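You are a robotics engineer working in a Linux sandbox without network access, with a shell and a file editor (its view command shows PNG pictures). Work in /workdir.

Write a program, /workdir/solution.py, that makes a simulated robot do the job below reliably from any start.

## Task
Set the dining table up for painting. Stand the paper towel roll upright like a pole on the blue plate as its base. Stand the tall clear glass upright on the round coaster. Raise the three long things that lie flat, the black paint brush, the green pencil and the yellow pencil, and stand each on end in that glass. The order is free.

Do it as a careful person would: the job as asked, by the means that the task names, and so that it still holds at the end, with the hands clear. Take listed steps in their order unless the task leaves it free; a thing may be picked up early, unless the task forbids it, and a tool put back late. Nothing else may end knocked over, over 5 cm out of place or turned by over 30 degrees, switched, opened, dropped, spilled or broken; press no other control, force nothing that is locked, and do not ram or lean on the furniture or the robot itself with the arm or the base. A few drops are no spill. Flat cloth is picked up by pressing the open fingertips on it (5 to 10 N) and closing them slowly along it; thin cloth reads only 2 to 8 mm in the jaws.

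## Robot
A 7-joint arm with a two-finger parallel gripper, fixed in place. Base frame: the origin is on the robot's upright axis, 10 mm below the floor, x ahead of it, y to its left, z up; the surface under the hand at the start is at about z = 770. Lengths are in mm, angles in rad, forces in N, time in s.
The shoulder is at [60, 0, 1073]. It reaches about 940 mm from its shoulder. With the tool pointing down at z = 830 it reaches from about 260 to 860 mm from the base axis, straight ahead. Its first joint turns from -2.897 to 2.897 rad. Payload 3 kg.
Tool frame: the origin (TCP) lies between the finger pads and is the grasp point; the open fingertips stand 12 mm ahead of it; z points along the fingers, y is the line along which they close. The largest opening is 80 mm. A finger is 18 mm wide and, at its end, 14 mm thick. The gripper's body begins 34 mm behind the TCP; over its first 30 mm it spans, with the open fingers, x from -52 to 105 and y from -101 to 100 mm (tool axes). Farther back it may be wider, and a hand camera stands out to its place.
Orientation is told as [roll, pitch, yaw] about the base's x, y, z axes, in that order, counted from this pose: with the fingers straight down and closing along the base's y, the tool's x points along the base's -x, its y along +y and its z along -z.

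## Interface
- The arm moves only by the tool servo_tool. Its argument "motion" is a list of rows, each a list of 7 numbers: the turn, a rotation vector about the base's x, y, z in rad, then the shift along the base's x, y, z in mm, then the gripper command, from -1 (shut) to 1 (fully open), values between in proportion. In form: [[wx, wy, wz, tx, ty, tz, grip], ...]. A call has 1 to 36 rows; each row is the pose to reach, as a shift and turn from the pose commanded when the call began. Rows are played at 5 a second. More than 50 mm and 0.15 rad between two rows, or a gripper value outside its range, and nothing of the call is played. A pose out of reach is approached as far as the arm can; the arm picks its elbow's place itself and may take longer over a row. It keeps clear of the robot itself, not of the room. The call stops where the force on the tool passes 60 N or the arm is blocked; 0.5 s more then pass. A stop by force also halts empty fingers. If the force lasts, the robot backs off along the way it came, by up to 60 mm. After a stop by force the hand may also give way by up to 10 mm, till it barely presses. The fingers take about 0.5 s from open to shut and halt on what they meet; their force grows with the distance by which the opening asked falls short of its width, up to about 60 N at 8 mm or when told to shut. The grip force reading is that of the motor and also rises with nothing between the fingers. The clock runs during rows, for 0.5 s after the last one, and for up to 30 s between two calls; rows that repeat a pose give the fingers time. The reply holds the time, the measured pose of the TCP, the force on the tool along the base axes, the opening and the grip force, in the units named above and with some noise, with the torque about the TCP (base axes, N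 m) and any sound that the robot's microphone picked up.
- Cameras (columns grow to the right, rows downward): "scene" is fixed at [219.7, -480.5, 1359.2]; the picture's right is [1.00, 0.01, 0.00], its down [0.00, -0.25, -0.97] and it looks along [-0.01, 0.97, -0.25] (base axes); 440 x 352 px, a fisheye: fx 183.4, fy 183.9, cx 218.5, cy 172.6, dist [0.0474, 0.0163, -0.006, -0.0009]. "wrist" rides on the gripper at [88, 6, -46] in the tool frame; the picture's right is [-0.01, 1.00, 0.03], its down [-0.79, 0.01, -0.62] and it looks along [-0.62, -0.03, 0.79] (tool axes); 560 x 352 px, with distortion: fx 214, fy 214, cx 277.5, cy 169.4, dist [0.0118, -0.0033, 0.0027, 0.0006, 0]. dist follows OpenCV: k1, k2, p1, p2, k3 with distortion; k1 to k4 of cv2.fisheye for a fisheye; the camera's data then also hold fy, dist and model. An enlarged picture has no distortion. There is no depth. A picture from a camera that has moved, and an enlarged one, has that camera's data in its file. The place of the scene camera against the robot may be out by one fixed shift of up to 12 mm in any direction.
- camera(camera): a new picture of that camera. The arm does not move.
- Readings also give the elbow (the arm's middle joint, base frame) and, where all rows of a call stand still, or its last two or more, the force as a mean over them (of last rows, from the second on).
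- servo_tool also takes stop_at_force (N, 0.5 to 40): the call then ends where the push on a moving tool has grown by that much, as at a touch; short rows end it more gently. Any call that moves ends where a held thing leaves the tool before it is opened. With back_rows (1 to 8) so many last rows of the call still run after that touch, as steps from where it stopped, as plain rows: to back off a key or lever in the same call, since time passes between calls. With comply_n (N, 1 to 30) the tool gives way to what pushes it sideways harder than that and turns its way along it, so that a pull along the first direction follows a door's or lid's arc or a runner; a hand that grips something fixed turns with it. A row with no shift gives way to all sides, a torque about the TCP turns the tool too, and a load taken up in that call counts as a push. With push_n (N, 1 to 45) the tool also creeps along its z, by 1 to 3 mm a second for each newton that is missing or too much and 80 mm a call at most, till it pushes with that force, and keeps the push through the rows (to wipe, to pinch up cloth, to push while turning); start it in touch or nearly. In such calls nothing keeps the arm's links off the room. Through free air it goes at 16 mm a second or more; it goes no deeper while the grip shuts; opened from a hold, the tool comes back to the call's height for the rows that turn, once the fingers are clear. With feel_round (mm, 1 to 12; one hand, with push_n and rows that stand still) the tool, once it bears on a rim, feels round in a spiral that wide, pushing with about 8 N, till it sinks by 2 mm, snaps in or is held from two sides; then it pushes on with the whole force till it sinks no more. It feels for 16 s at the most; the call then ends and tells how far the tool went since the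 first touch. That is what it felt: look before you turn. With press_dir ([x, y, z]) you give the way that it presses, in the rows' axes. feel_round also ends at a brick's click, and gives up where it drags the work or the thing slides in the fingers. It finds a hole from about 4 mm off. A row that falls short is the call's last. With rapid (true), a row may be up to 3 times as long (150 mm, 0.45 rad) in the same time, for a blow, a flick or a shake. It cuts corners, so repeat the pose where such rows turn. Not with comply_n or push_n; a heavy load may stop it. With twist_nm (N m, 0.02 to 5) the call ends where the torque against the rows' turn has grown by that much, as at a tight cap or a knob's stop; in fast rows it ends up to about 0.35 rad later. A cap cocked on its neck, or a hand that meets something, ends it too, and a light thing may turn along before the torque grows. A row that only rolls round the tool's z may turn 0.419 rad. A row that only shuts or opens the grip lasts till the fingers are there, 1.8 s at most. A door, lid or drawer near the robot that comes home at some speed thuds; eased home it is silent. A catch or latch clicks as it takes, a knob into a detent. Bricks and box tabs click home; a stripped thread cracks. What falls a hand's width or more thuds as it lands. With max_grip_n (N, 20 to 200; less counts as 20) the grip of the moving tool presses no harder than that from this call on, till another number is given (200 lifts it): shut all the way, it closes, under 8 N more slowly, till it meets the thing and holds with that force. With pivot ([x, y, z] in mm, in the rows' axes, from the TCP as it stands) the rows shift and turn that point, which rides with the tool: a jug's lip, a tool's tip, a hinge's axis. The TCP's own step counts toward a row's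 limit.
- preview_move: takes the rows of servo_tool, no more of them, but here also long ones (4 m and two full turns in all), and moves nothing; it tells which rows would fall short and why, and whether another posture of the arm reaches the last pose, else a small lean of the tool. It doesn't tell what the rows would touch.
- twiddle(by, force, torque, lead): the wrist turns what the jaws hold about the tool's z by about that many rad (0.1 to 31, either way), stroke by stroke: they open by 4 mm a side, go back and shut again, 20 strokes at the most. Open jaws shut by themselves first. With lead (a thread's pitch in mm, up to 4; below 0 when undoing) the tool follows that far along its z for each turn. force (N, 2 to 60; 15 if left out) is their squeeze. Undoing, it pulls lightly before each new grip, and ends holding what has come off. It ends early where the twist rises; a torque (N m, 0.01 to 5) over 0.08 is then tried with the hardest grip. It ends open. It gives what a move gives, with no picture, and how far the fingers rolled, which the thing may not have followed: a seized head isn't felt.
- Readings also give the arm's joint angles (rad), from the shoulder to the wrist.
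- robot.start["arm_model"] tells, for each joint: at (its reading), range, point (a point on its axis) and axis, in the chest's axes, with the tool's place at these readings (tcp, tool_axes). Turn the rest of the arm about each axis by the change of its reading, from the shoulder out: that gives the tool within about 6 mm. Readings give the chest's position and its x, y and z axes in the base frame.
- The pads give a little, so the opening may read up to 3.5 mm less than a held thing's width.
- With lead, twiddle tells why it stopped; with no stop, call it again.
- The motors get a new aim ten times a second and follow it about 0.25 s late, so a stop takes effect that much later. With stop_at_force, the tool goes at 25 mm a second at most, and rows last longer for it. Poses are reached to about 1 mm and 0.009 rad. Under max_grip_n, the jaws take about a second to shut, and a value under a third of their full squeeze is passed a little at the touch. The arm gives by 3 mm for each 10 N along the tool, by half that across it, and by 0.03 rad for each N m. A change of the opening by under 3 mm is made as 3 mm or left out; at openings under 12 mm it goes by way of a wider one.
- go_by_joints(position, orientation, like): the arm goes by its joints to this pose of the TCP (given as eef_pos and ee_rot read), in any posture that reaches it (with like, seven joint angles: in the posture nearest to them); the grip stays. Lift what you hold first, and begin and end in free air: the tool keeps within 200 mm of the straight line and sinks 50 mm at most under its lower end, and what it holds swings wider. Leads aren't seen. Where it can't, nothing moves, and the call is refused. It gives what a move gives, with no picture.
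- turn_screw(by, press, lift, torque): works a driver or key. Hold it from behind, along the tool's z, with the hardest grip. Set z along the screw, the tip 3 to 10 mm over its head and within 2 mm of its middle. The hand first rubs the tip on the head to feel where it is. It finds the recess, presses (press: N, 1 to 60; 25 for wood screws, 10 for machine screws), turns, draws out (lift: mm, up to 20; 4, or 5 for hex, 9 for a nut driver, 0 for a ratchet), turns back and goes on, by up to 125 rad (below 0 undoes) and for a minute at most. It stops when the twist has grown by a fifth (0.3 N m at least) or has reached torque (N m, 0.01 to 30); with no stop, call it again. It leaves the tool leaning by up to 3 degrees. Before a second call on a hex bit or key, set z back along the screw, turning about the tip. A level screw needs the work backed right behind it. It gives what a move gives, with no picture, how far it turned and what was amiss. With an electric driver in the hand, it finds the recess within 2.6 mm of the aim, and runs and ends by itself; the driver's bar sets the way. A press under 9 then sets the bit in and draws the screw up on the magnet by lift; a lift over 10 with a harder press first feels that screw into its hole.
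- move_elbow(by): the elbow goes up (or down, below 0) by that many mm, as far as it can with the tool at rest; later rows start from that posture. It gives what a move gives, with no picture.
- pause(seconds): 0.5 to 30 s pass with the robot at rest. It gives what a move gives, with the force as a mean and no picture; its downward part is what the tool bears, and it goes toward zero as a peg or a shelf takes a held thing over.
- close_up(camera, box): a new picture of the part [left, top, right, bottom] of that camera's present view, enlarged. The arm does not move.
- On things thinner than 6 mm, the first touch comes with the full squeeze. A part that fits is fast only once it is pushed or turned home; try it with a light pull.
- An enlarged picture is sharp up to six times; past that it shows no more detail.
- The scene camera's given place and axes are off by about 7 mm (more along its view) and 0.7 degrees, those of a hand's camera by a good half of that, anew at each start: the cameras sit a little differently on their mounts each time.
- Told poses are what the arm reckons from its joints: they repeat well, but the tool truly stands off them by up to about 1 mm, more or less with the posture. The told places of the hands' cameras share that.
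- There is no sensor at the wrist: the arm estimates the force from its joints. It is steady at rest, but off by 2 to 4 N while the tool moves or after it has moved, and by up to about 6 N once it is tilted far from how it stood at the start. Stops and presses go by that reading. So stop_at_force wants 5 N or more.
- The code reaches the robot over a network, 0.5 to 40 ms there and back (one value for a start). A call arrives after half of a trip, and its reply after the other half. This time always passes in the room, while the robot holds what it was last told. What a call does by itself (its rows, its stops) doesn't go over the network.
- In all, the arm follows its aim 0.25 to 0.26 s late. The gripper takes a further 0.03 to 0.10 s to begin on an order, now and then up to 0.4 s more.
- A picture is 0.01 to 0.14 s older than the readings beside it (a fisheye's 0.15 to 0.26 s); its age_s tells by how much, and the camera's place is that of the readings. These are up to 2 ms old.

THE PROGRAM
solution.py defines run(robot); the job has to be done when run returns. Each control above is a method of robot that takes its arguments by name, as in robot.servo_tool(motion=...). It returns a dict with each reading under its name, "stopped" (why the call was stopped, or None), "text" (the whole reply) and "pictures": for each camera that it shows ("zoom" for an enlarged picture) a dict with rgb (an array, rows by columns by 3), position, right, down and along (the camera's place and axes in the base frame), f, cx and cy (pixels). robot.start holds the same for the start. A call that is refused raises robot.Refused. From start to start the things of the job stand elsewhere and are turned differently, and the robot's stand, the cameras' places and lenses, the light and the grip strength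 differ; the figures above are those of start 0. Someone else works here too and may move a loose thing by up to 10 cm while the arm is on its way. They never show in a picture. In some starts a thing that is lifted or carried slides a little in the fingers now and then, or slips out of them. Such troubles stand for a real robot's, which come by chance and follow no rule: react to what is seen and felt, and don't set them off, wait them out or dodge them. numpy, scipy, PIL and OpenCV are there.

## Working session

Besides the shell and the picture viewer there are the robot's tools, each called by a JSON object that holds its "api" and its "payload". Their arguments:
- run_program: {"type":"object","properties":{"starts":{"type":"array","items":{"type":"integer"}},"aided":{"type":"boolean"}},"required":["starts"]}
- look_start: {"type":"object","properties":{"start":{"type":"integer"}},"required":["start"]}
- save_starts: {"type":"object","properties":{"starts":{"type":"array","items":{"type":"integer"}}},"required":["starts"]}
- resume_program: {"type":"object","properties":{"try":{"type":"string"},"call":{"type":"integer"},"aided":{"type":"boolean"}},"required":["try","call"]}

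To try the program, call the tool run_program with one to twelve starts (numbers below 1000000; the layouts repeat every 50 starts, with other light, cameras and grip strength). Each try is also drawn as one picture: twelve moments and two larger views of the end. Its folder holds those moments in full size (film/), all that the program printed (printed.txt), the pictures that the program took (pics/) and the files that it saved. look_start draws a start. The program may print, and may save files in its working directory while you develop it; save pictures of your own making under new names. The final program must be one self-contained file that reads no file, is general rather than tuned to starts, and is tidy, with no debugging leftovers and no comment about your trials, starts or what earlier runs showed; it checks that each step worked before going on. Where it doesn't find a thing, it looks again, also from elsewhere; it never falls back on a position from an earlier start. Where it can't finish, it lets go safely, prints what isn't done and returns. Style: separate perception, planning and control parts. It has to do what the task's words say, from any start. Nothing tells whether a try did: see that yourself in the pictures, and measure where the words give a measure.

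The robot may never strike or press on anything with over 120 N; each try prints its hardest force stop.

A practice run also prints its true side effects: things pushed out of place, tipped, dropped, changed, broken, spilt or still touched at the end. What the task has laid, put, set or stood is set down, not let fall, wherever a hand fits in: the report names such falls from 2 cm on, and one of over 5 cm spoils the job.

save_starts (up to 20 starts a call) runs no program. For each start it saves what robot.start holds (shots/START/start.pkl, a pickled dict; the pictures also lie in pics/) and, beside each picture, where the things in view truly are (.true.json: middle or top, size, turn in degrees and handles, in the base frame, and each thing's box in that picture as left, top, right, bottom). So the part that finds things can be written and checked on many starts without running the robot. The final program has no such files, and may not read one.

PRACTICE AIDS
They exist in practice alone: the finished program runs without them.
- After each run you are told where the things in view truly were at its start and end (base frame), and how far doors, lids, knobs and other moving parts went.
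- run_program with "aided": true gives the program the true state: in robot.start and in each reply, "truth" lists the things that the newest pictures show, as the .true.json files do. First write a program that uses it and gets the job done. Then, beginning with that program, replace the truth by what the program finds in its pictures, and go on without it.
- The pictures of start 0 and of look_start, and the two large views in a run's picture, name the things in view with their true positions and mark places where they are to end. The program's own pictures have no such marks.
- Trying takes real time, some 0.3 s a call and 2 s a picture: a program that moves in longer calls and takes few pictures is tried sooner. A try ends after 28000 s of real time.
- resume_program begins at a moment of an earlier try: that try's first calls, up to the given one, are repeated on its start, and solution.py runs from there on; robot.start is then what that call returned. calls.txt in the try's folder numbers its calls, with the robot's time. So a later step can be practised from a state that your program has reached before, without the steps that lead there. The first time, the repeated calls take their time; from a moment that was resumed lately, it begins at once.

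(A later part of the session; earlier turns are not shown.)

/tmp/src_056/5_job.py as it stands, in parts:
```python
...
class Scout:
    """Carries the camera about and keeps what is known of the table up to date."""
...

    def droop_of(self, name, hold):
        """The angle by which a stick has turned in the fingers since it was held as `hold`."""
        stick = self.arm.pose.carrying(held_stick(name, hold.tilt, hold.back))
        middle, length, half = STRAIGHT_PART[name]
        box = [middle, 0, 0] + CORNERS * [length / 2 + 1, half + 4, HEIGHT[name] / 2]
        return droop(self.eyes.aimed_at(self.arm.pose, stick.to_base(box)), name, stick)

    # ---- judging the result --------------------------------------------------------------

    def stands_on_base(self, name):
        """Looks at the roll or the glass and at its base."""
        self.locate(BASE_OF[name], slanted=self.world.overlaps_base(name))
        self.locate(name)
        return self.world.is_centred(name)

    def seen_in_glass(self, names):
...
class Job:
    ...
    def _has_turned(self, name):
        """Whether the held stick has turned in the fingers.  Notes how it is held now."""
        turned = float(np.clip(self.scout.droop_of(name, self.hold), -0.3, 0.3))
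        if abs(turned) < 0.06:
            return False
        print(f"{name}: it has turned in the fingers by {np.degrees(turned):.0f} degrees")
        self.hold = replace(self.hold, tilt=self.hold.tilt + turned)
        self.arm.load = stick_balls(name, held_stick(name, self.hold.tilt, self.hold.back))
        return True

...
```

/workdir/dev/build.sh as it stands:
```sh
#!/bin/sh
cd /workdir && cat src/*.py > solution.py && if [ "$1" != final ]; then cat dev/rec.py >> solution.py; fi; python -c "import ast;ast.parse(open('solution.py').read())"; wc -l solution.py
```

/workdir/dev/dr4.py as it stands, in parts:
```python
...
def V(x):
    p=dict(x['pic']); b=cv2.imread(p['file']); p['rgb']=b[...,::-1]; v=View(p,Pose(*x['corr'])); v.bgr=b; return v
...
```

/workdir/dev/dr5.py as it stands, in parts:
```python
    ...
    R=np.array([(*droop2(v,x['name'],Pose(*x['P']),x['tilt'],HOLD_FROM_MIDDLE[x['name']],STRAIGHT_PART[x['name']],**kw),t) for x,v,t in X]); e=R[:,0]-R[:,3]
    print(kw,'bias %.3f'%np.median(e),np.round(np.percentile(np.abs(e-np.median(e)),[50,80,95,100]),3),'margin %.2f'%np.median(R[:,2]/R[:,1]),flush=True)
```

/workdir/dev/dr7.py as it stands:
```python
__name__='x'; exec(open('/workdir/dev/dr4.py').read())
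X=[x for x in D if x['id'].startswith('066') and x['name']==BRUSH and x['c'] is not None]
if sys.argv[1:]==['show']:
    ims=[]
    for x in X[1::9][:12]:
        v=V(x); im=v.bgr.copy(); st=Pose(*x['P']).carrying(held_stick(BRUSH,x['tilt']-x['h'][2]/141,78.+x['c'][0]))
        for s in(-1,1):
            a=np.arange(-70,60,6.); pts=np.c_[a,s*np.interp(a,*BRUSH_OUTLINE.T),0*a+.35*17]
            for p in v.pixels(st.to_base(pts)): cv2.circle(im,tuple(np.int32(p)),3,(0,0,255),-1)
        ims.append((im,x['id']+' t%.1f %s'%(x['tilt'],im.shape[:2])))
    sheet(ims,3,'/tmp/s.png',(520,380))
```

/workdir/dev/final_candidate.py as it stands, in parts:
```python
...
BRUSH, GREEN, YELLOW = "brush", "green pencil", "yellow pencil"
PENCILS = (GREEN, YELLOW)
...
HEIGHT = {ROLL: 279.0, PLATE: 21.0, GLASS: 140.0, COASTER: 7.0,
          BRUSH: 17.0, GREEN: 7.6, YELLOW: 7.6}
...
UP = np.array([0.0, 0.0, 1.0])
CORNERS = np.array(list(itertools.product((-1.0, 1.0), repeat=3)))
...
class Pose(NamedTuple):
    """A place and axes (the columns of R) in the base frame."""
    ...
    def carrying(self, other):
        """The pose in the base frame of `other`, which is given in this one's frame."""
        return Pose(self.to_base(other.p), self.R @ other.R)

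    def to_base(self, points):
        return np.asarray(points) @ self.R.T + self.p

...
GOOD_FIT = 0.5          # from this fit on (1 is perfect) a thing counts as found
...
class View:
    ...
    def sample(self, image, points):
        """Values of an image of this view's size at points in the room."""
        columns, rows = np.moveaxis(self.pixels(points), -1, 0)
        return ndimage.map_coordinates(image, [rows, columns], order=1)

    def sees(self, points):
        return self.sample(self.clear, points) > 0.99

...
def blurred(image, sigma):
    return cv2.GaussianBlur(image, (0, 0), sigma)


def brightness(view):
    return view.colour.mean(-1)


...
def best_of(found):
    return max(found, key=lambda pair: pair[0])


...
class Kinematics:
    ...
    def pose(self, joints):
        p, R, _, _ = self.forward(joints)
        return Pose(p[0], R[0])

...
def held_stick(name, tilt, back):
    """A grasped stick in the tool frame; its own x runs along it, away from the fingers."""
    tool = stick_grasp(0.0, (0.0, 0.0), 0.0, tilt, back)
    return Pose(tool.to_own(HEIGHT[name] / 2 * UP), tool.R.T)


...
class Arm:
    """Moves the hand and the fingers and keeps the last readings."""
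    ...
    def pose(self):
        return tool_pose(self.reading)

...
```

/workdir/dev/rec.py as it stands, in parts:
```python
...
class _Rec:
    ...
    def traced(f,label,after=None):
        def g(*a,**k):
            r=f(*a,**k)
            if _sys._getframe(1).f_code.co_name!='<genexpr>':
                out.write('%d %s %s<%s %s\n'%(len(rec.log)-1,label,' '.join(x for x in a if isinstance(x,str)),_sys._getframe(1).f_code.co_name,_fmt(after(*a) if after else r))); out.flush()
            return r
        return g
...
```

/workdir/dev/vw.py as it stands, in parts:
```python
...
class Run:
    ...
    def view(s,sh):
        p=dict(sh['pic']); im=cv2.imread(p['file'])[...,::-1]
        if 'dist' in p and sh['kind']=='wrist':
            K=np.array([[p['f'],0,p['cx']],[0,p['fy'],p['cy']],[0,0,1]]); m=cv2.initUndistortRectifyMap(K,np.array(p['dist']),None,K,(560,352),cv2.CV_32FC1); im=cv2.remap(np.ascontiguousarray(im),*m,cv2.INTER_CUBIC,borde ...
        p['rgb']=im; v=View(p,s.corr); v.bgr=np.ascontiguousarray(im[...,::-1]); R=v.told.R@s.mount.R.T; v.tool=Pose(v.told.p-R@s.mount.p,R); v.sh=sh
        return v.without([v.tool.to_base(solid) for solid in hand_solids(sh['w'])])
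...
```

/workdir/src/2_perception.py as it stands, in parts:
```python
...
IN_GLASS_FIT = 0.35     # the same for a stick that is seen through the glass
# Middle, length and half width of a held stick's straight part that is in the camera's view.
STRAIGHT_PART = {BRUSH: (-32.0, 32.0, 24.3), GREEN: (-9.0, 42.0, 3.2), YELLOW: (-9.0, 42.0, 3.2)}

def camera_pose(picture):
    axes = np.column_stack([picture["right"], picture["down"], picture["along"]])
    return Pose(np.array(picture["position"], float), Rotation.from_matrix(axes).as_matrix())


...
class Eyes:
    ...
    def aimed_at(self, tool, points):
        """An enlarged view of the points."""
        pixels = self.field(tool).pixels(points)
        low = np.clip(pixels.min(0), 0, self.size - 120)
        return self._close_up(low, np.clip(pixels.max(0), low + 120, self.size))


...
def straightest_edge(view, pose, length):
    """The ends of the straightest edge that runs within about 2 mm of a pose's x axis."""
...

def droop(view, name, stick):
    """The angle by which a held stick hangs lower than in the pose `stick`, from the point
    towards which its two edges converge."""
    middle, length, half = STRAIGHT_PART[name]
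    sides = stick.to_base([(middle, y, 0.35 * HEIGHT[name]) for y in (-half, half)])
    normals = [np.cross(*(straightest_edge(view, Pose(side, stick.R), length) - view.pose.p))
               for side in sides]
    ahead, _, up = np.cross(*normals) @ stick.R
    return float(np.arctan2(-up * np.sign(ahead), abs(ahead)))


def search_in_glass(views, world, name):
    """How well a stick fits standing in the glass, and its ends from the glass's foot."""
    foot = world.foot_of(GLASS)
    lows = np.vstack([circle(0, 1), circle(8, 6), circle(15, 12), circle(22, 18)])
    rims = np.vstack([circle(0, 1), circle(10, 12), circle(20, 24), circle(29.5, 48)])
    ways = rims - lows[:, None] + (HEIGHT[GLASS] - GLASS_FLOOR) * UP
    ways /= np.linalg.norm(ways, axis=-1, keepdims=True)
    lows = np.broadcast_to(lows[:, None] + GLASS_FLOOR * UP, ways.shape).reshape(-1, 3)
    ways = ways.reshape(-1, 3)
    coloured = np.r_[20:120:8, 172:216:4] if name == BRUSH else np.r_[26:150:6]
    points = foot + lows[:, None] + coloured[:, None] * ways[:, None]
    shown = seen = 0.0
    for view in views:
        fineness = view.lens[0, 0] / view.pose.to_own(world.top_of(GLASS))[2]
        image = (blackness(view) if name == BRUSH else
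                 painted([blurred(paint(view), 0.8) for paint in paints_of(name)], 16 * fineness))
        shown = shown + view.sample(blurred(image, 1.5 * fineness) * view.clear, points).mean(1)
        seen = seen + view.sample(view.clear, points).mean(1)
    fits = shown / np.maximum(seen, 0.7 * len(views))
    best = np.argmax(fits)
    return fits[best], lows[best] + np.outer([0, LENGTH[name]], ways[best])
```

View /tmp/s.png

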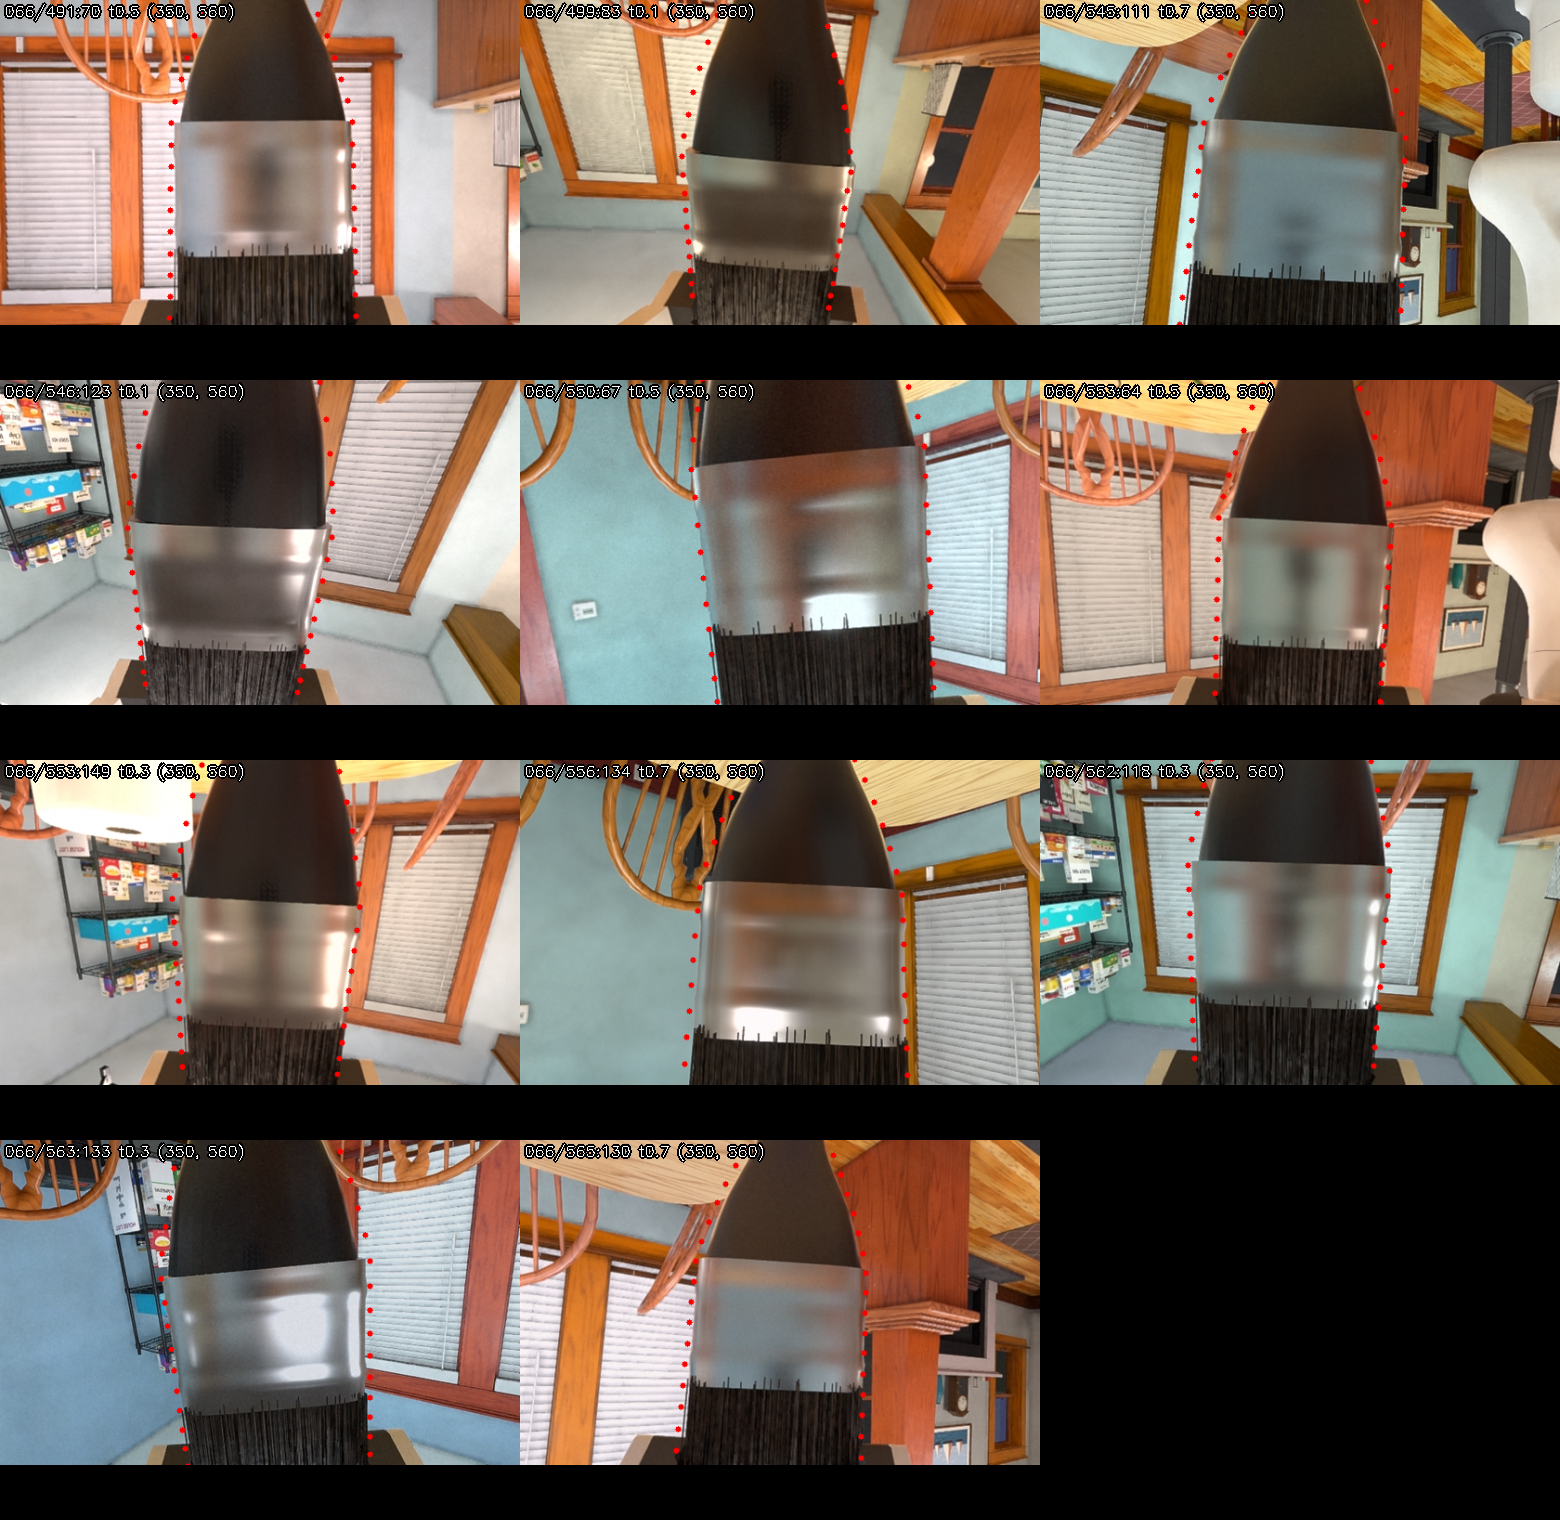

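```bash
cd /workdir && export OMP_NUM_THREADS=1 OPENBLAS_NUM_THREADS=1 && cat > dev/dr8.py <<'EOF'
exec(open('/workdir/dev/dr7.py').read())
xs=np.arange(-72,40,.25); ys=np.arange(-32,32.01,.125)
rows=[]
for z0 in (0,3,6):
  ims=[]
  for t in (.1,.3,.5,.7):
    A=[];K=[]
    for x in X:
        if abs(x['tilt']-t)>.01: continue
        v=V(x); st=Pose(*x['P']).carrying(held_stick(BRUSH,x['tilt']-x['h'][2]/141,78.+x['c'][0]))
        pts=np.dstack(np.broadcast_arrays(xs[:,None],ys+(xs[:,None]+78)*x['h'][1]/141,z0)); P=st.to_base(pts)
        a=v.sample(brightness(v),P); a[~v.sees(P)]=np.nan; A.append(a)
    import warnings; warnings.simplefilter('ignore')
    M=np.nanmedian(A,0); M[np.isfinite(A).sum(0)<6]=np.nan; ims.append(np.nan_to_num(np.clip((M-3.3)/2.3,0,1)*255))
    out=[]
    for xx in (-64,-60,-56,-12,-8,-4,0,4,8,12,16,20):
        r=M[np.argmin(abs(xs-xx))]; g=np.gradient(ndimage.gaussian_filter1d(np.nan_to_num(r,nan=4),2))
        out.append('%.1f'%((ys[np.argmax(g*(ys>5)*(ys<28))]-ys[np.argmin(g*(ys<-5)*(ys>-28))])/2) if np.isfinite(r).all() else '  - ')
    c=np.nanmean(M[:,abs(ys)<12],1); g=np.gradient(ndimage.gaussian_filter1d(np.nan_to_num(c,nan=3.8),1.5))
    print('z',z0,'t',t,len(A),' '.join(out),'| band',xs[np.argmax(g*(xs<-40)*(xs>-60))],xs[np.argmin(g*(xs>-25)*(xs<0))])
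  rows.append(np.hstack(ims))
cv2.imwrite('/tmp/s.png',cv2.resize(np.vstack(rows),None,fx=.5,fy=.7))
EOF
python dev/dr8.py
```

```text
z 0 t 0.1 24 27.0 16.2 26.5 24.6 23.1 22.2 21.1 19.9 18.4 16.7 14.8   -  | band -59.25 -17.5
z 0 t 0.3 27 26.9 26.8 26.8 24.3 23.4 22.3 21.2 19.8 18.2 16.4 14.4   -  | band -57.25 -15.75
z 0 t 0.5 24 26.4 26.6 26.4 24.1 22.7 21.8 20.8 19.6 18.1 16.2 15.0 13.3 | band -54.75 -14.5
z 0 t 0.7 18 26.4 26.4 26.3 24.2 22.9 21.9 20.9 19.8 18.5 16.9 15.2 13.4 | band -53.0 -12.5
z 3 t 0.1 24 13.4 26.2 26.1 23.5 22.2 21.2 20.2 18.9 17.5 15.8 14.1   -  | band -56.75 -16.75
z 3 t 0.3 27 25.9 25.8 25.7 23.4 22.4 21.2 20.1 18.7 17.0 15.6 13.4   -  | band -55.25 -15.5
z 3 t 0.5 24 25.5 25.7 25.6 23.2 21.9 20.9 19.9 18.7 17.1 15.3 13.5 12.1 | band -53.75 -14.75
z 3 t 0.7 18 25.4 25.5 25.5 23.4 21.8 20.9 19.8 18.7 17.2 15.6 13.8 12.3 | band -52.5 -13.5
z 6 t 0.1 24 6.9 9.9 24.9 22.3 21.1 20.2 19.2 18.2 16.9 14.8 13.4   -  | band -53.75 -15.75
z 6 t 0.3 27 10.0 24.7 24.7 22.4 21.3 20.2 19.1 17.7 16.0 14.4 16.8   -  | band -53.0 -15.25
z 6 t 0.5 24 24.6 24.7 24.7 22.3 21.1 19.9 18.9 17.8 16.1 14.3 12.7 10.8 | band -52.75 -15.0
z 6 t 0.7 18 24.5 24.6 24.6 22.1 20.8 19.9 18.8 17.6 16.1 14.3 12.5 10.8 | band -52.0 -14.25[ WARN:0@12.755] global loadsave.cpp:1063 imwrite_ Unsupported depth image for selected encoder is fallbacked to CV_8U.
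```

```bash
cd /workdir && export OMP_NUM_THREADS=1 OPENBLAS_NUM_THREADS=1 && cat > dev/dr9.py <<'EOF'
exec(open('/workdir/dev/dr7.py').read())
import time
# start, end, outward normal
EDGES=[((-61,25.7,3),(-54,25.7,3)),((-8,22.1,3),(2,19.4,3)),((2,19.4,3),(13,15.2,3)),((-15,2,7.5),(-15,16,7.5)),((-52,16,7.5),(-52,2,7.5))]
def brush_droop(view,tool,tilt,back,off=.5,sig=1.5,top=.6,edges=EDGES,yaw=True,dz=False):
    pts=np.vstack([np.linspace(a,b,8) for a,b in edges]); n=np.repeat([np.cross(UP,np.subtract(b,a)) for a,b in edges],8,0); n=n/np.linalg.norm(n,axis=1,keepdims=True)
    pairs=np.array([pts-off*n,pts+off*n]); pairs=np.hstack([pairs,pairs*[1,-1,1]])
    im=blurred(brightness(view),sig)
    sh=np.array(list(itertools.product(np.arange(-20,24,.5),np.arange(-3,3.1,.5),[0])))
    def fit(a,p):
        i,o=np.moveaxis(view.sample(im,tool.carrying(held_stick(BRUSH,tilt+a,back)).to_base(p)),-2,0)
        return (np.tanh((o-i)/top)*(i>0)*(o>0)).mean(-1)
    A=np.arange(-.35,.351,.01); F=np.array([fit(a,pairs+sh[:,None,None]) for a in A]); i,j=np.unravel_index(F.argmax(),F.shape)
    return A[i],F[i,j],F.max(1)[abs(A-A[i])>.06].max(),sh[j][0]
if sys.argv[1:]==['t']:
  rng=np.random.default_rng(0)
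  XX=[(x,V(x),-x['h'][2]/141,rng.uniform(-.1,.25)) for x in X[::2]]
  for kw in [dict(off=o,sig=s,top=t) for o,s in((.4,1),(.7,1.5),(1,2.5)) for t in(.4,1.2)]:
    t0=time.time(); R=np.array([(*brush_droop(v,Pose(*x['P']),x['tilt']-d,78.,**kw),t+d,x['c'][0]) for x,v,t,d in XX]); e=R[:,0]-R[:,4]
    print(kw,'bias %.3f'%np.median(e),np.round(np.percentile(np.abs(e-np.median(e)),[50,80,95,100]),3),'fit %.2f..%.2f margin %.2f max %.2f'%(R[:,1].min(),np.median(R[:,1]),np.median(R[:,2]/R[:,1]),(R[:,2]/R[:,1]).max()),'dx %.1f'%np.abs(R[:,3]-R[:,5]).max(),'%.2fs'%((time.time()-t0)/len(XX)),flush=True)
EOF
python dev/dr9.py t
```

```text
{'off': 0.4, 'sig': 1, 'top': 0.4} bias -0.001 [0.005 0.01  0.023 0.047] fit 0.54..0.84 margin 0.66 max 0.85 dx 2.0 1.22s
{'off': 0.4, 'sig': 1, 'top': 1.2} bias -0.003 [0.005 0.012 0.033 0.075] fit 0.34..0.46 margin 0.64 max 0.80 dx 2.0 1.10s
{'off': 0.7, 'sig': 1.5, 'top': 0.4} bias 0.002 [0.007 0.013 0.027 0.04 ] fit 0.58..0.91 margin 0.76 max 0.97 dx 2.0 1.17s
{'off': 0.7, 'sig': 1.5, 'top': 1.2} bias 0.001 [0.006 0.012 0.028 0.039] fit 0.36..0.55 margin 0.70 max 0.97 dx 2.0 1.10s
{'off': 1, 'sig': 2.5, 'top': 0.4} bias 0.007 [0.01  0.016 0.031 0.045] fit 0.64..0.91 margin 0.83 max 0.93 dx 2.0 1.12s
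{'off': 1, 'sig': 2.5, 'top': 1.2} bias 0.002 [0.006 0.012 0.026 0.04 ] fit 0.38..0.56 margin 0.76 max 0.94 dx 2.5 1.40s
```

```bash
cd /workdir && export OMP_NUM_THREADS=1 OPENBLAS_NUM_THREADS=1 && nproc && sed -n 150,262p src/2_perception.py
```

```text
1
    """Spots of the wood's grain found in two views: both views' numbers and the two rays."""
    outwards = [SHOULDER + 600 * level(bearing(view.pose.p)) for view in views]
    grid, half = Grid.covering(np.array(outwards)[:, :2], 500.0, 2.0), 10
    wide = half + int(search / grid.step)
    plans = []
    for view in views:
        plan, fineness = view.from_above(brightness(view), grid, table)
        plan = np.clip(128 + 700 * (plan - blurred(plan, 4)), 0, 255).astype(np.uint8)
        plans.append((plan, cv2.erode(np.uint8(fineness > 0.45), np.ones((2 * wide + 3,) * 2),
                                      borderValue=0)))
    matches = []
    for i, j in itertools.combinations(range(len(views)), 2):
        (first, in_first), (second, in_second) = plans[i], plans[j]
        x, y, width, height = cv2.boundingRect(in_first & in_second)
        if min(width, height) < 10 or np.linalg.norm(views[i].pose.p - views[j].pose.p) < 20:
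            continue
        box = np.s_[y:y + height, x:x + width]
        spots = cv2.goodFeaturesToTrack(first[box], 40, 0.01, 16, blockSize=11,
                                        mask=in_first[box] & in_second[box])
        for u, v in [] if spots is None else np.int32(spots[:, 0]) + (x, y):
            fit = cv2.matchTemplate(second[v - wide:v + wide + 1, u - wide:u + wide + 1],
                                    first[v - half:v + half + 1, u - half:u + half + 1],
                                    cv2.TM_CCOEFF_NORMED)
            best, cell = peak(fit)
            if best > 0.7 and 0 < cell.min() and cell.max() < len(fit) - 1:
                places = grid.place([(u, v), cell + (u, v) - (wide - half)])
                matches.append(((i, j), [views[k].pose.to_own(at_height(xy, table))
                                         for k, xy in zip((i, j), places)]))
    return matches


def peak(image):
    """The greatest value of an image and its column and row, to a fraction of a cell."""
    _, best, _, (u, v) = cv2.minMaxLoc(image)
    cell = np.array([u, v], float)
    for axis, near in enumerate((image[v, max(u - 1, 0):u + 2], image[max(v - 1, 0):v + 2, u])):
        if len(near) == 3:
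            cell[axis] += (near[2] - near[0]) / max(4 * near[1] - 2 * (near[0] + near[2]), 1e-9)
    return best, cell


def calibrate(views, table, doubt):
    """Makes the views agree on the wood's grain, given the table's height to within `doubt`.
    Returns the spots of the table top on which they agree and the camera's true pose against
    the told one; or None."""
    guess = state = np.array([0, 0, 0, 0, 0, 0, table], float)
    spread = np.array([3.0, 3.0, 7.0, 0.006, 0.006, 0.006, doubt])
    for search in (40.0, 14.0, 6.0):
        matches = grain_matches(views, state[6], search)
        if len(matches) < 60:
            return None
        numbers, rays = map(np.array, zip(*matches))
        told_p = np.array([view.told.p for view in views])[numbers]
        told_R = np.array([view.told.R for view in views])[numbers]

        def on_table(state):
            eyes = told_p + told_R @ state[:3]
            ways = np.einsum("mkij,mkj->mki", told_R, rays @ turn(state[3:6]).T)
            return (eyes + ways * (state[6] - eyes[..., 2:]) / ways[..., 2:])[..., :2]

        def misfit(state, tolerance):
            apart = np.diff(on_table(state), axis=1)
            apart /= np.sqrt(1 + (apart ** 2).sum(-1, keepdims=True) / tolerance ** 2)
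            return np.append(apart * np.sqrt(100 / len(apart)), (state - guess) / spread)

        for tolerance in (search, search / 3):
            state = optimize.least_squares(misfit, state, x_scale=spread, args=(tolerance,)).x
        correction = Pose(state[:3], turn(state[3:6]))
        for view in views:
            view.pose = view.told.carrying(correction)
    places = on_table(state)
    agreed = places[np.linalg.norm(places[:, 0] - places[:, 1], axis=1) < 2.0, 0]
    agreed = agreed[(np.linalg.norm(agreed[:, None] - agreed, axis=-1) < 70).sum(1) > 3]
    if len(agreed) < 60:
        return None
    return np.insert(agreed, 2, state[6], axis=1), correction


# ---- things on the table ---------------------------------------------------------------------

def ramp(values, low, high):
    return np.clip((values - low) / (high - low), 0, 1)


def coolness(view):
    return blurred(view.colour[..., 2] - view.colour[..., 0], 0.8)


def blueness(view, wood):
    """How blue each pixel is (0 to 1); the wood's colour tells the picture's cast."""
    least = np.clip(float(wood[2] - wood[0]) + 0.5, 0.04, 0.25)
    return ramp(coolness(view) - np.float32(least), 0.0, 0.22)


def paints_of(name):
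    """Two features; only this pencil's paint stands out against wood in both."""
    mixes = {GREEN: [(-1, 1, 0), (-1, 0.4, 0)], YELLOW: [(0, 1.4, -1), (1, 0.4, -1)]}[name]
    return [lambda view, mix=mix: view.colour @ mix for mix in np.float32(mixes)]


def mosaic(views, feature, grid, z):
    """The mean of a feature over the views on a level plane, and where it is known."""
    total = weight = 0.0
    for view in views:
        plan, fineness = view.from_above(feature(view), grid, z)
        total, weight = total + plan * fineness ** 2, weight + fineness ** 2
    return total / (weight + 1e-9), np.float32(weight > 0.02)


def offsets(reach, step):
    """The cells of a square filter, as complex numbers in mm from its middle."""
    line = step * np.arange(-int(reach / step) - 1, int(reach / step) + 2)
    return line + 1j * line[:, None]
```

```bash
cd /workdir && cat src/4_control.py dev/rec.py
```

```text
# ======================================================================================
# Control
# ======================================================================================

TOUCH_LEAD = 0.6        # a touch is felt this far before the fingertips' told place


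def floats(values):
    return [float(value) for value in values]


class Arm:
    """Moves the hand and the fingers and keeps the last readings."""

    def __init__(self, robot, planner):
        self.robot = robot
        self.planner = planner
        self.reading = robot.start
        self.aim = self.pose            # the commanded pose, from which rows count
        self.opening = self.width       # the commanded opening
        self.load = NO_LOAD             # balls that fill out a held stick

    @property
    def pose(self):
        return tool_pose(self.reading)

    @property
    def joints(self):
        return np.array(self.reading["joint angles"], float)

    @property
    def width(self):
        return float(self.reading["gripper_width"])

    def _play(self, poses, **options):
        """Plays one row for each pose; True if none of them was cut short."""
        grip = float(np.clip(self.opening / 40 - 1, -1, 1))
        for first in range(0, len(poses), 36):
            part = poses[first:first + 36]
            rows = [floats([*turn_between(self.aim.R, pose.R), *(pose.p - self.aim.p), grip])
                    for pose in part]
            try:
                self.reading = self.robot.servo_tool(motion=rows, **options)
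            except self.robot.Refused as refusal:
                raise Trouble(f"a move was refused: {refusal}") from refusal
            if not self._arrived(part[-1]):
                return False
        return True

    def _arrived(self, goal):
        """Whether a call has ended at its goal, but for what the arm gives under load."""
        pose, load = self.pose, np.linalg.norm(self.reading["contact_force"])
        askew = np.linalg.norm(turn_between(pose.R, goal.R))
        arrived = (not self.reading["stopped"] and askew < 0.04 + load / 200
                   and np.linalg.norm(pose.p - goal.p) < 4.0 + 0.7 * load)
        self.aim = goal if arrived else Pose(pose.p, goal.R if askew < 0.015 else pose.R)
        return arrived

    def follow(self, *poses, speed=150.0):
        """Straight legs through the poses, at `speed` mm/s; True if the last was reached."""
        return self._play(steps_along([self.aim, *poses], speed / 5, speed / 1500))

    def move(self, *poses, speed=80.0):
        """Straight legs that must not be cut short."""
        if not self.follow(*poses, speed=speed):
            raise self._stop()

    def _stop(self):
        return Trouble(f"the arm was stopped: {self.reading['stopped'] or 'it fell short'}")

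    def feel(self, *poses, force=5.0):
        """Goes slowly through the poses, most slowly to the last; True if it met something."""
        *first, last = self.aim, *poses
        steps = steps_along(first, 5.0, 0.05) + steps_along([first[-1], last], 2.0, 0.05)
        return not self._play(steps, stop_at_force=force)

    def touch_down(self, goal, spare):
        """Goes to `goal` and up to `spare` below it till it bears on something.  Returns how
        high over `goal` it did, or None.  An early stop has to come twice to count."""
        stopped_at = None
        for _ in range(5):
            close = goal.raised(min(15.0, self.aim.p[2] - goal.p[2]))
            if not self.feel(close, goal.raised(-spare)):
                return None
            height = self.pose.p[2] - goal.p[2]
            if height < 2.5 or (stopped_at is not None and stopped_at - height < 2.0):
                break
            stopped_at = height
            self.follow(self.aim.raised(3))
        return float(height)

    def carry(self, poses):
        """Takes a held thing slowly through the poses.  Where that meets resistance, it feels
        whether the thing has slid down and bears on something."""
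        for _ in range(8):
            if self._play(steps_along([self.aim, *poses], 30.0, 0.12), stop_at_force=6.0):
                return
            here = self.aim
            self.move(here.raised(6.0))
            if self.width < 2.5 or self.feel(here.raised(-4.0)):
                break
            passed = np.argmin([distance(pose.p, here.p) for pose in poses])
            poses = poses[passed + 1:] or poses[-1:]
        raise Trouble("it slid in the fingers or met something")

    def open_to(self, opening):
        if opening != self.opening:
            self.opening = opening
            self._play([self.aim] * 2)

    def grip(self, force):
        self.opening = 0.0
        self._play([self.aim] * 3, max_grip_n=force)

    def holds_something(self):
        """Whether the shut fingers, once they have come to rest, stand apart."""
        self.reading = self.robot.pause(seconds=1.0)
        return self.opening == 0.0 and self.width > 2.5

    def travel(self, world, moves):
        """Goes through free air to the beginning of the first move to which there is a way,
        and returns that move."""
        balls = np.vstack([hand_balls(self.width), self.load])
        for move in moves[:6]:
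            way = self.planner.way(self.joints, move.joints, Obstacles(world), balls)
            if way:
                self.swing(way)
                return move
        raise NoWay("the arm has no free way")

    def swing(self, postures):
        if not all(map(self._swing_to, postures)):
            raise self._stop()

    def _swing_to(self, joints, may_halve=True):
        """One move in joint space; True if it arrived.  One that is refused is made in two
        halves, or else by rows."""
        kin = self.planner.kin
        goal = kin.pose(joints)
        angles = Rotation.from_matrix(goal.R @ TOOL_AT_ZERO).as_euler("xyz")
        try:
            self.reading = self.robot.go_by_joints(
                position=floats(goal.p), orientation=floats(angles), like=floats(joints))
        except self.robot.Refused:
            postures = np.linspace(self.joints, joints, 9)
            if may_halve:
                return self._swing_to(postures[4], False) and self._swing_to(joints, False)
            return self.follow(*map(kin.pose, postures[1:]))
        return self._arrived(goal)



# ---- development recorder ----
import pickle as _pickle, sys as _sys, time as _time
class _Rec:
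    def __init__(s,robot):
        s._r=robot; s.start=robot.start; s.Refused=robot.Refused; s.log=[]; s._add('start',{},robot.start)
    def _add(s,name,kw,r):
        f=_sys._getframe(2); st=[]; w=None
        while f:
            if f.f_code.co_filename.endswith('solution.py'):
                st.append((f.f_code.co_name,f.f_locals.get('name') if isinstance(f.f_locals.get('name'),str) else None))
                if f.f_code.co_name=='work':
                    j=f.f_locals['self']; W=j.world
                    w=dict(table=W.table,things={n:(t.xy,t.heading) for n,t in W.things.items()},standing=dict(W.standing),outline=W.outline,wood=W.wood,corr=tuple(j.scout.eyes.correction),load=j.arm.load,tilt=j.hold and j.hold.tilt)
            f=f.f_back
        r={k:v for k,v in r.items() if k!='text'}
        r['pictures']={c:{a:b for a,b in p.items() if a!='rgb'} for c,p in r.get('pictures',{}).items()}
        s.log.append(dict(call=name,kw=kw,r=r,stack=st[::-1],world=w))
    def __getattr__(s,name):
        def f(**kw):
            try: r=getattr(s._r,name)(**kw)
            except s.Refused as e:
                raise
            s._add(name,kw,r); return r
        return f
def _fmt(x):
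    if isinstance(x,Thing): return '(%.1f %.1f h%.0f)'%(*x.xy,np.degrees(x.heading))
    if isinstance(x,Move): return 'Move(c%.1f h%.0f t%.2f)'%(x.cost,np.degrees(x.heading),x.tilt)
    if isinstance(x,Pose): return str(np.round(x.p,1))
    if isinstance(x,tuple): return ' '.join(map(_fmt,x))
    if isinstance(x,np.ndarray): return str(np.round(x).astype(int).tolist()) if x.size<7 else ''
    if isinstance(x,(float,np.floating)): return '%.2f'%x
    return str(x)
_run=run
def run(robot):
    rec=_Rec(robot); t=_time.time(); out=open('dbg.txt','w'); G=globals()
    def traced(f,label,after=None):
        def g(*a,**k):
            r=f(*a,**k)
            if _sys._getframe(1).f_code.co_name!='<genexpr>':
                out.write('%d %s %s<%s %s\n'%(len(rec.log)-1,label,' '.join(x for x in a if isinstance(x,str)),_sys._getframe(1).f_code.co_name,_fmt(after(*a) if after else r))); out.flush()
            return r
        return g
    for n in ('search','still_there','search_in_glass','calibrate','droop'): G[n]=traced(G[n],n)
    G['print']=traced(print,'PRINT',lambda *a:str(a[-1]))
    Arm.touch_down=traced(Arm.touch_down,'touch'); Arm.grip=traced(Arm.grip,'grip',lambda s,f:s.width); Arm.travel=traced(Arm.travel,'travel'); Arm.carry=traced(Arm.carry,'carried')
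    try: _run(rec)
    finally:
        _pickle.dump(rec.log,open('log.pkl','wb')); out.write('real %.0f s, cpu %.0f s\n'%(_time.time()-t,_time.process_time())); out.flush()
```

```bash
cd /workdir && export OMP_NUM_THREADS=1 OPENBLAS_NUM_THREADS=1 && cp -r src dev/src_candidate && python - <<'EOF'
import re
p='src/2_perception.py'; s=open(p).read()
old=s[s.index("# Middle, length and half width of a held stick's"):s.index("\n\ndef camera_pose")]
new='''# Middle and half sizes of the part of a held stick that is in the camera's view.
HELD_PART = {BRUSH: ((-21, 0, -4), (43, 32, 12.5)),
             **dict.fromkeys(PENCILS, ((-9, 0, 0), (22, 7.2, 3.8)))}
# Edges of the bristles and the handle in one half of that part, with the black on their right.
BRUSH_EDGES = np.array([[(-61, 25.7, 3), (-54, 25.7, 3)], [(-52, 16, 7.5), (-52, 2, 7.5)],
                        [(-15, 2, 7.5), (-15, 16, 7.5)], [(-8, 22.1, 3), (2, 19.4, 3)],
                        [(2, 19.4, 3), (13, 15.2, 3)]])
'''
s=s.replace(old,new)
old=s[s.index("def droop(view, name, stick):"):s.index("def search_in_glass")]
new='''def pencil_droop(view, name, pencil):
    """The angle by which a held pencil hangs lower than in the pose `pencil`, from the point
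    towards which its two edges converge."""
    middle, (half_length, _, _) = HELD_PART[name]
    sides = pencil.to_base(np.add(middle, [(0, y, 0.35 * HEIGHT[name]) for y in (-3.2, 3.2)]))
    edges = [straightest_edge(view, Pose(side, pencil.R), 2 * half_length - 2) for side in sides]
    ahead, _, up = np.cross(*(np.cross(*(edge - view.pose.p)) for edge in edges)) @ pencil.R
    return float(np.arctan2(-up * np.sign(ahead), abs(ahead)))


def held_brush_fit(view, brush):
    """How well the edges of the brush's black parts fit in a pose, or slid a little from it
    (up to 1)."""
    starts, ends = BRUSH_EDGES[:, 0], BRUSH_EDGES[:, 1]
    outwards = np.cross(UP, ends - starts) / np.linalg.norm(ends - starts, axis=1, keepdims=True)
    half = np.array([np.vstack(np.linspace(starts, ends, 8) + by * outwards) for by in (-0.5, 0.5)])
    slides = np.array(list(itertools.product(np.r_[-20:26:0.5], np.r_[-3:3.1:0.5], [0.0])))
    points = brush.to_base(np.hstack([half, half * [1, -1, 1]])[:, None] + slides[:, None])
    inside, outside = view.sample(blurred(brightness(view), 1.2), points)
    return (np.tanh(2 * (outside - inside)) * (inside * outside > 0)).mean(1).max()


'''
s=s.replace(old,new); open(p,'w').write(s)
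p='src/5_job.py'; s=open(p).read()
old=s[s.index("        stick = self.arm.pose.carrying(held_stick(name, hold.tilt, hold.back))"):s.index("    # ---- judging the result")]
new='''        def held(turned):
            return self.arm.pose.carrying(held_stick(name, hold.tilt + turned, hold.back))

        middle, half_sizes = HELD_PART[name]
        view = self.eyes.aimed_at(self.arm.pose, held(0.0).to_base(middle + CORNERS * half_sizes))
        if name in PENCILS:
            return np.clip(pencil_droop(view, name, held(0.0)), -0.3, 0.3)
        return max(np.r_[-0.3:0.45:0.01], key=lambda turned: held_brush_fit(view, held(turned)))

'''
s=s.replace(old,new)
s=s.replace("turned = float(np.clip(self.scout.droop_of(name, self.hold), -0.3, 0.3))","turned = float(self.scout.droop_of(name, self.hold))")
open(p,'w').write(s)
p='dev/rec.py'; s=open(p).read()
s=s.replace("'calibrate','droop')","'calibrate')").replace("    Arm.touch_down=traced","    Scout.droop_of=traced(Scout.droop_of,'droop'); Arm.touch_down=traced"); open(p,'w').write(s)
EOF
dev/build.sh; head -20 dev/lg.py
cat > dev/dr10.py <<'EOF'
__name__='x'; exec(open('/workdir/dev/dr4.py').read())
import time
rng=np.random.default_rng(1); R=[]
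for x in D:
    if x['c'] is None or x['name']!=BRUSH or x['id'].startswith('066')!=(sys.argv[1]=='new'): continue
    t=-x['h'][2]/141
    if sys.argv[1]!='new' and t<.065: continue
    d=rng.uniform(-.1,.3) if sys.argv[1]=='new' else 0; v=V(x); P=Pose(*x['P']); A=np.r_[-0.3:0.45:0.01]; t0=time.time()
    F=np.array([held_brush_fit(v,P.carrying(held_stick(BRUSH,x['tilt']-d+a,78.))) for a in A]); i=F.argmax()
    R.append((A[i]-t-d,F[i],F[abs(A-A[i])>.06].max()/F[i],time.time()-t0))
    if abs(R[-1][0])>.025 or sys.argv[1]!='new': print(x['id'],x['kind'],x['tilt'],'true %.2f'%t,np.round(R[-1],2))
R=np.array(R); print(len(R),np.median(R,0),np.percentile(abs(R[:,0]),[50,80,95,100]),R[:,1].min(),R[:,2].max())
EOF
python dev/dr10.py new; python dev/dr10.py old
```

```text
2231 solution.py
exec(open('/workdir/dev/off.py').read())
import os
def load(d):
    L=pickle.load(open(d+'/log.pkl','rb')); fs=sorted(glob.glob(d+'/pics/*.png'),key=lambda f:(int(os.path.basename(f).split('_')[0]),f))
    k=0
    for i,e in enumerate(L):
        e['i']=i
        for c in sorted(e['r']['pictures']):
            if k<len(fs):
                assert c in fs[k],(c,fs[k]); e['r']['pictures'][c]['file']=fs[k]
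            k+=1
    return L
def where(e): return '/'.join(a+(':'+b[:3] if b else '') for a,b in e['stack'] if a not in('run','_play','__init__','g','work','attempt','achieve','_carefully','aimed_at','_close_up','<listcomp>','<genexpr>'))
066/499:83 T 0.1 true 0.05 [-0.03  0.8   0.75  1.54]
066/550:95 T 0.1 true 0.02 [-0.05  0.55  0.73  1.34]
066/550:98 T 0.1 true 0.02 [-0.05  0.51  0.79  1.32]
066/550:101 T 0.1 true 0.02 [-0.04  0.52  0.8   1.51]
066/550:128 T 0.3 true 0.02 [-0.03  0.6   0.65  1.64]
066/550:134 T 0.3 true 0.02 [-0.03  0.59  0.78  1.57]
93 [-5.88719970e-04  8.09813678e-01  6.83521509e-01  1.59049678e+00] [0.00631135 0.01419881 0.02799557 0.05458576] 0.5125344395637512 0.8232173323631287
065/491:208 T 0.7 true 0.11 [-0.    0.34  0.99  1.45]
065/545:268 T 0.7 true 0.09 [0.   0.4  0.73 1.47]
065/546:229 T 0.5 true 0.14 [0.21 0.36 0.99 1.54]
065/550:244 T 0.5 true 0.09 [0.35 0.19 0.97 1.46]
065/550:247 in 0.5 true 0.10 [0.2  0.16 0.98 1.47]
065/563:191 T 0.5 true 0.07 [-0.28  0.27  0.97  1.53]
065/565:280 T 0.3 true 0.23 [0.06 0.34 0.97 1.54]
065/565:284 T 0.3810319238215115 true 0.11 [0.13 0.35 0.93 1.57]
065/565:290 in 0.3810319238215115 true 0.11 [0.04 0.34 1.   1.71]
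9 [0.05927434 0.34405416 0.9733007  1.52508783] [0.12886486 0.23730282 0.32003784 0.34604033] 0.1604585200548172 0.9980027675628662
```

```bash
cd /workdir && python - <<'EOF'
p='src/5_job.py'; s=open(p).read()
s=s.replace('''        return max(np.r_[-0.3:0.45:0.01], key=lambda turned: held_brush_fit(view, held(turned)))
''','''        fit, turned = best_of((held_brush_fit(view, held(by)), by) for by in np.r_[-0.3:0.45:0.01])
        return turned if fit > 0.8 * GOOD_FIT else 0.0
''')
open(p,'w').write(s)
EOF
dev/build.sh; awk 'length>100' src/*.py
```

```text
2232 solution.py
```

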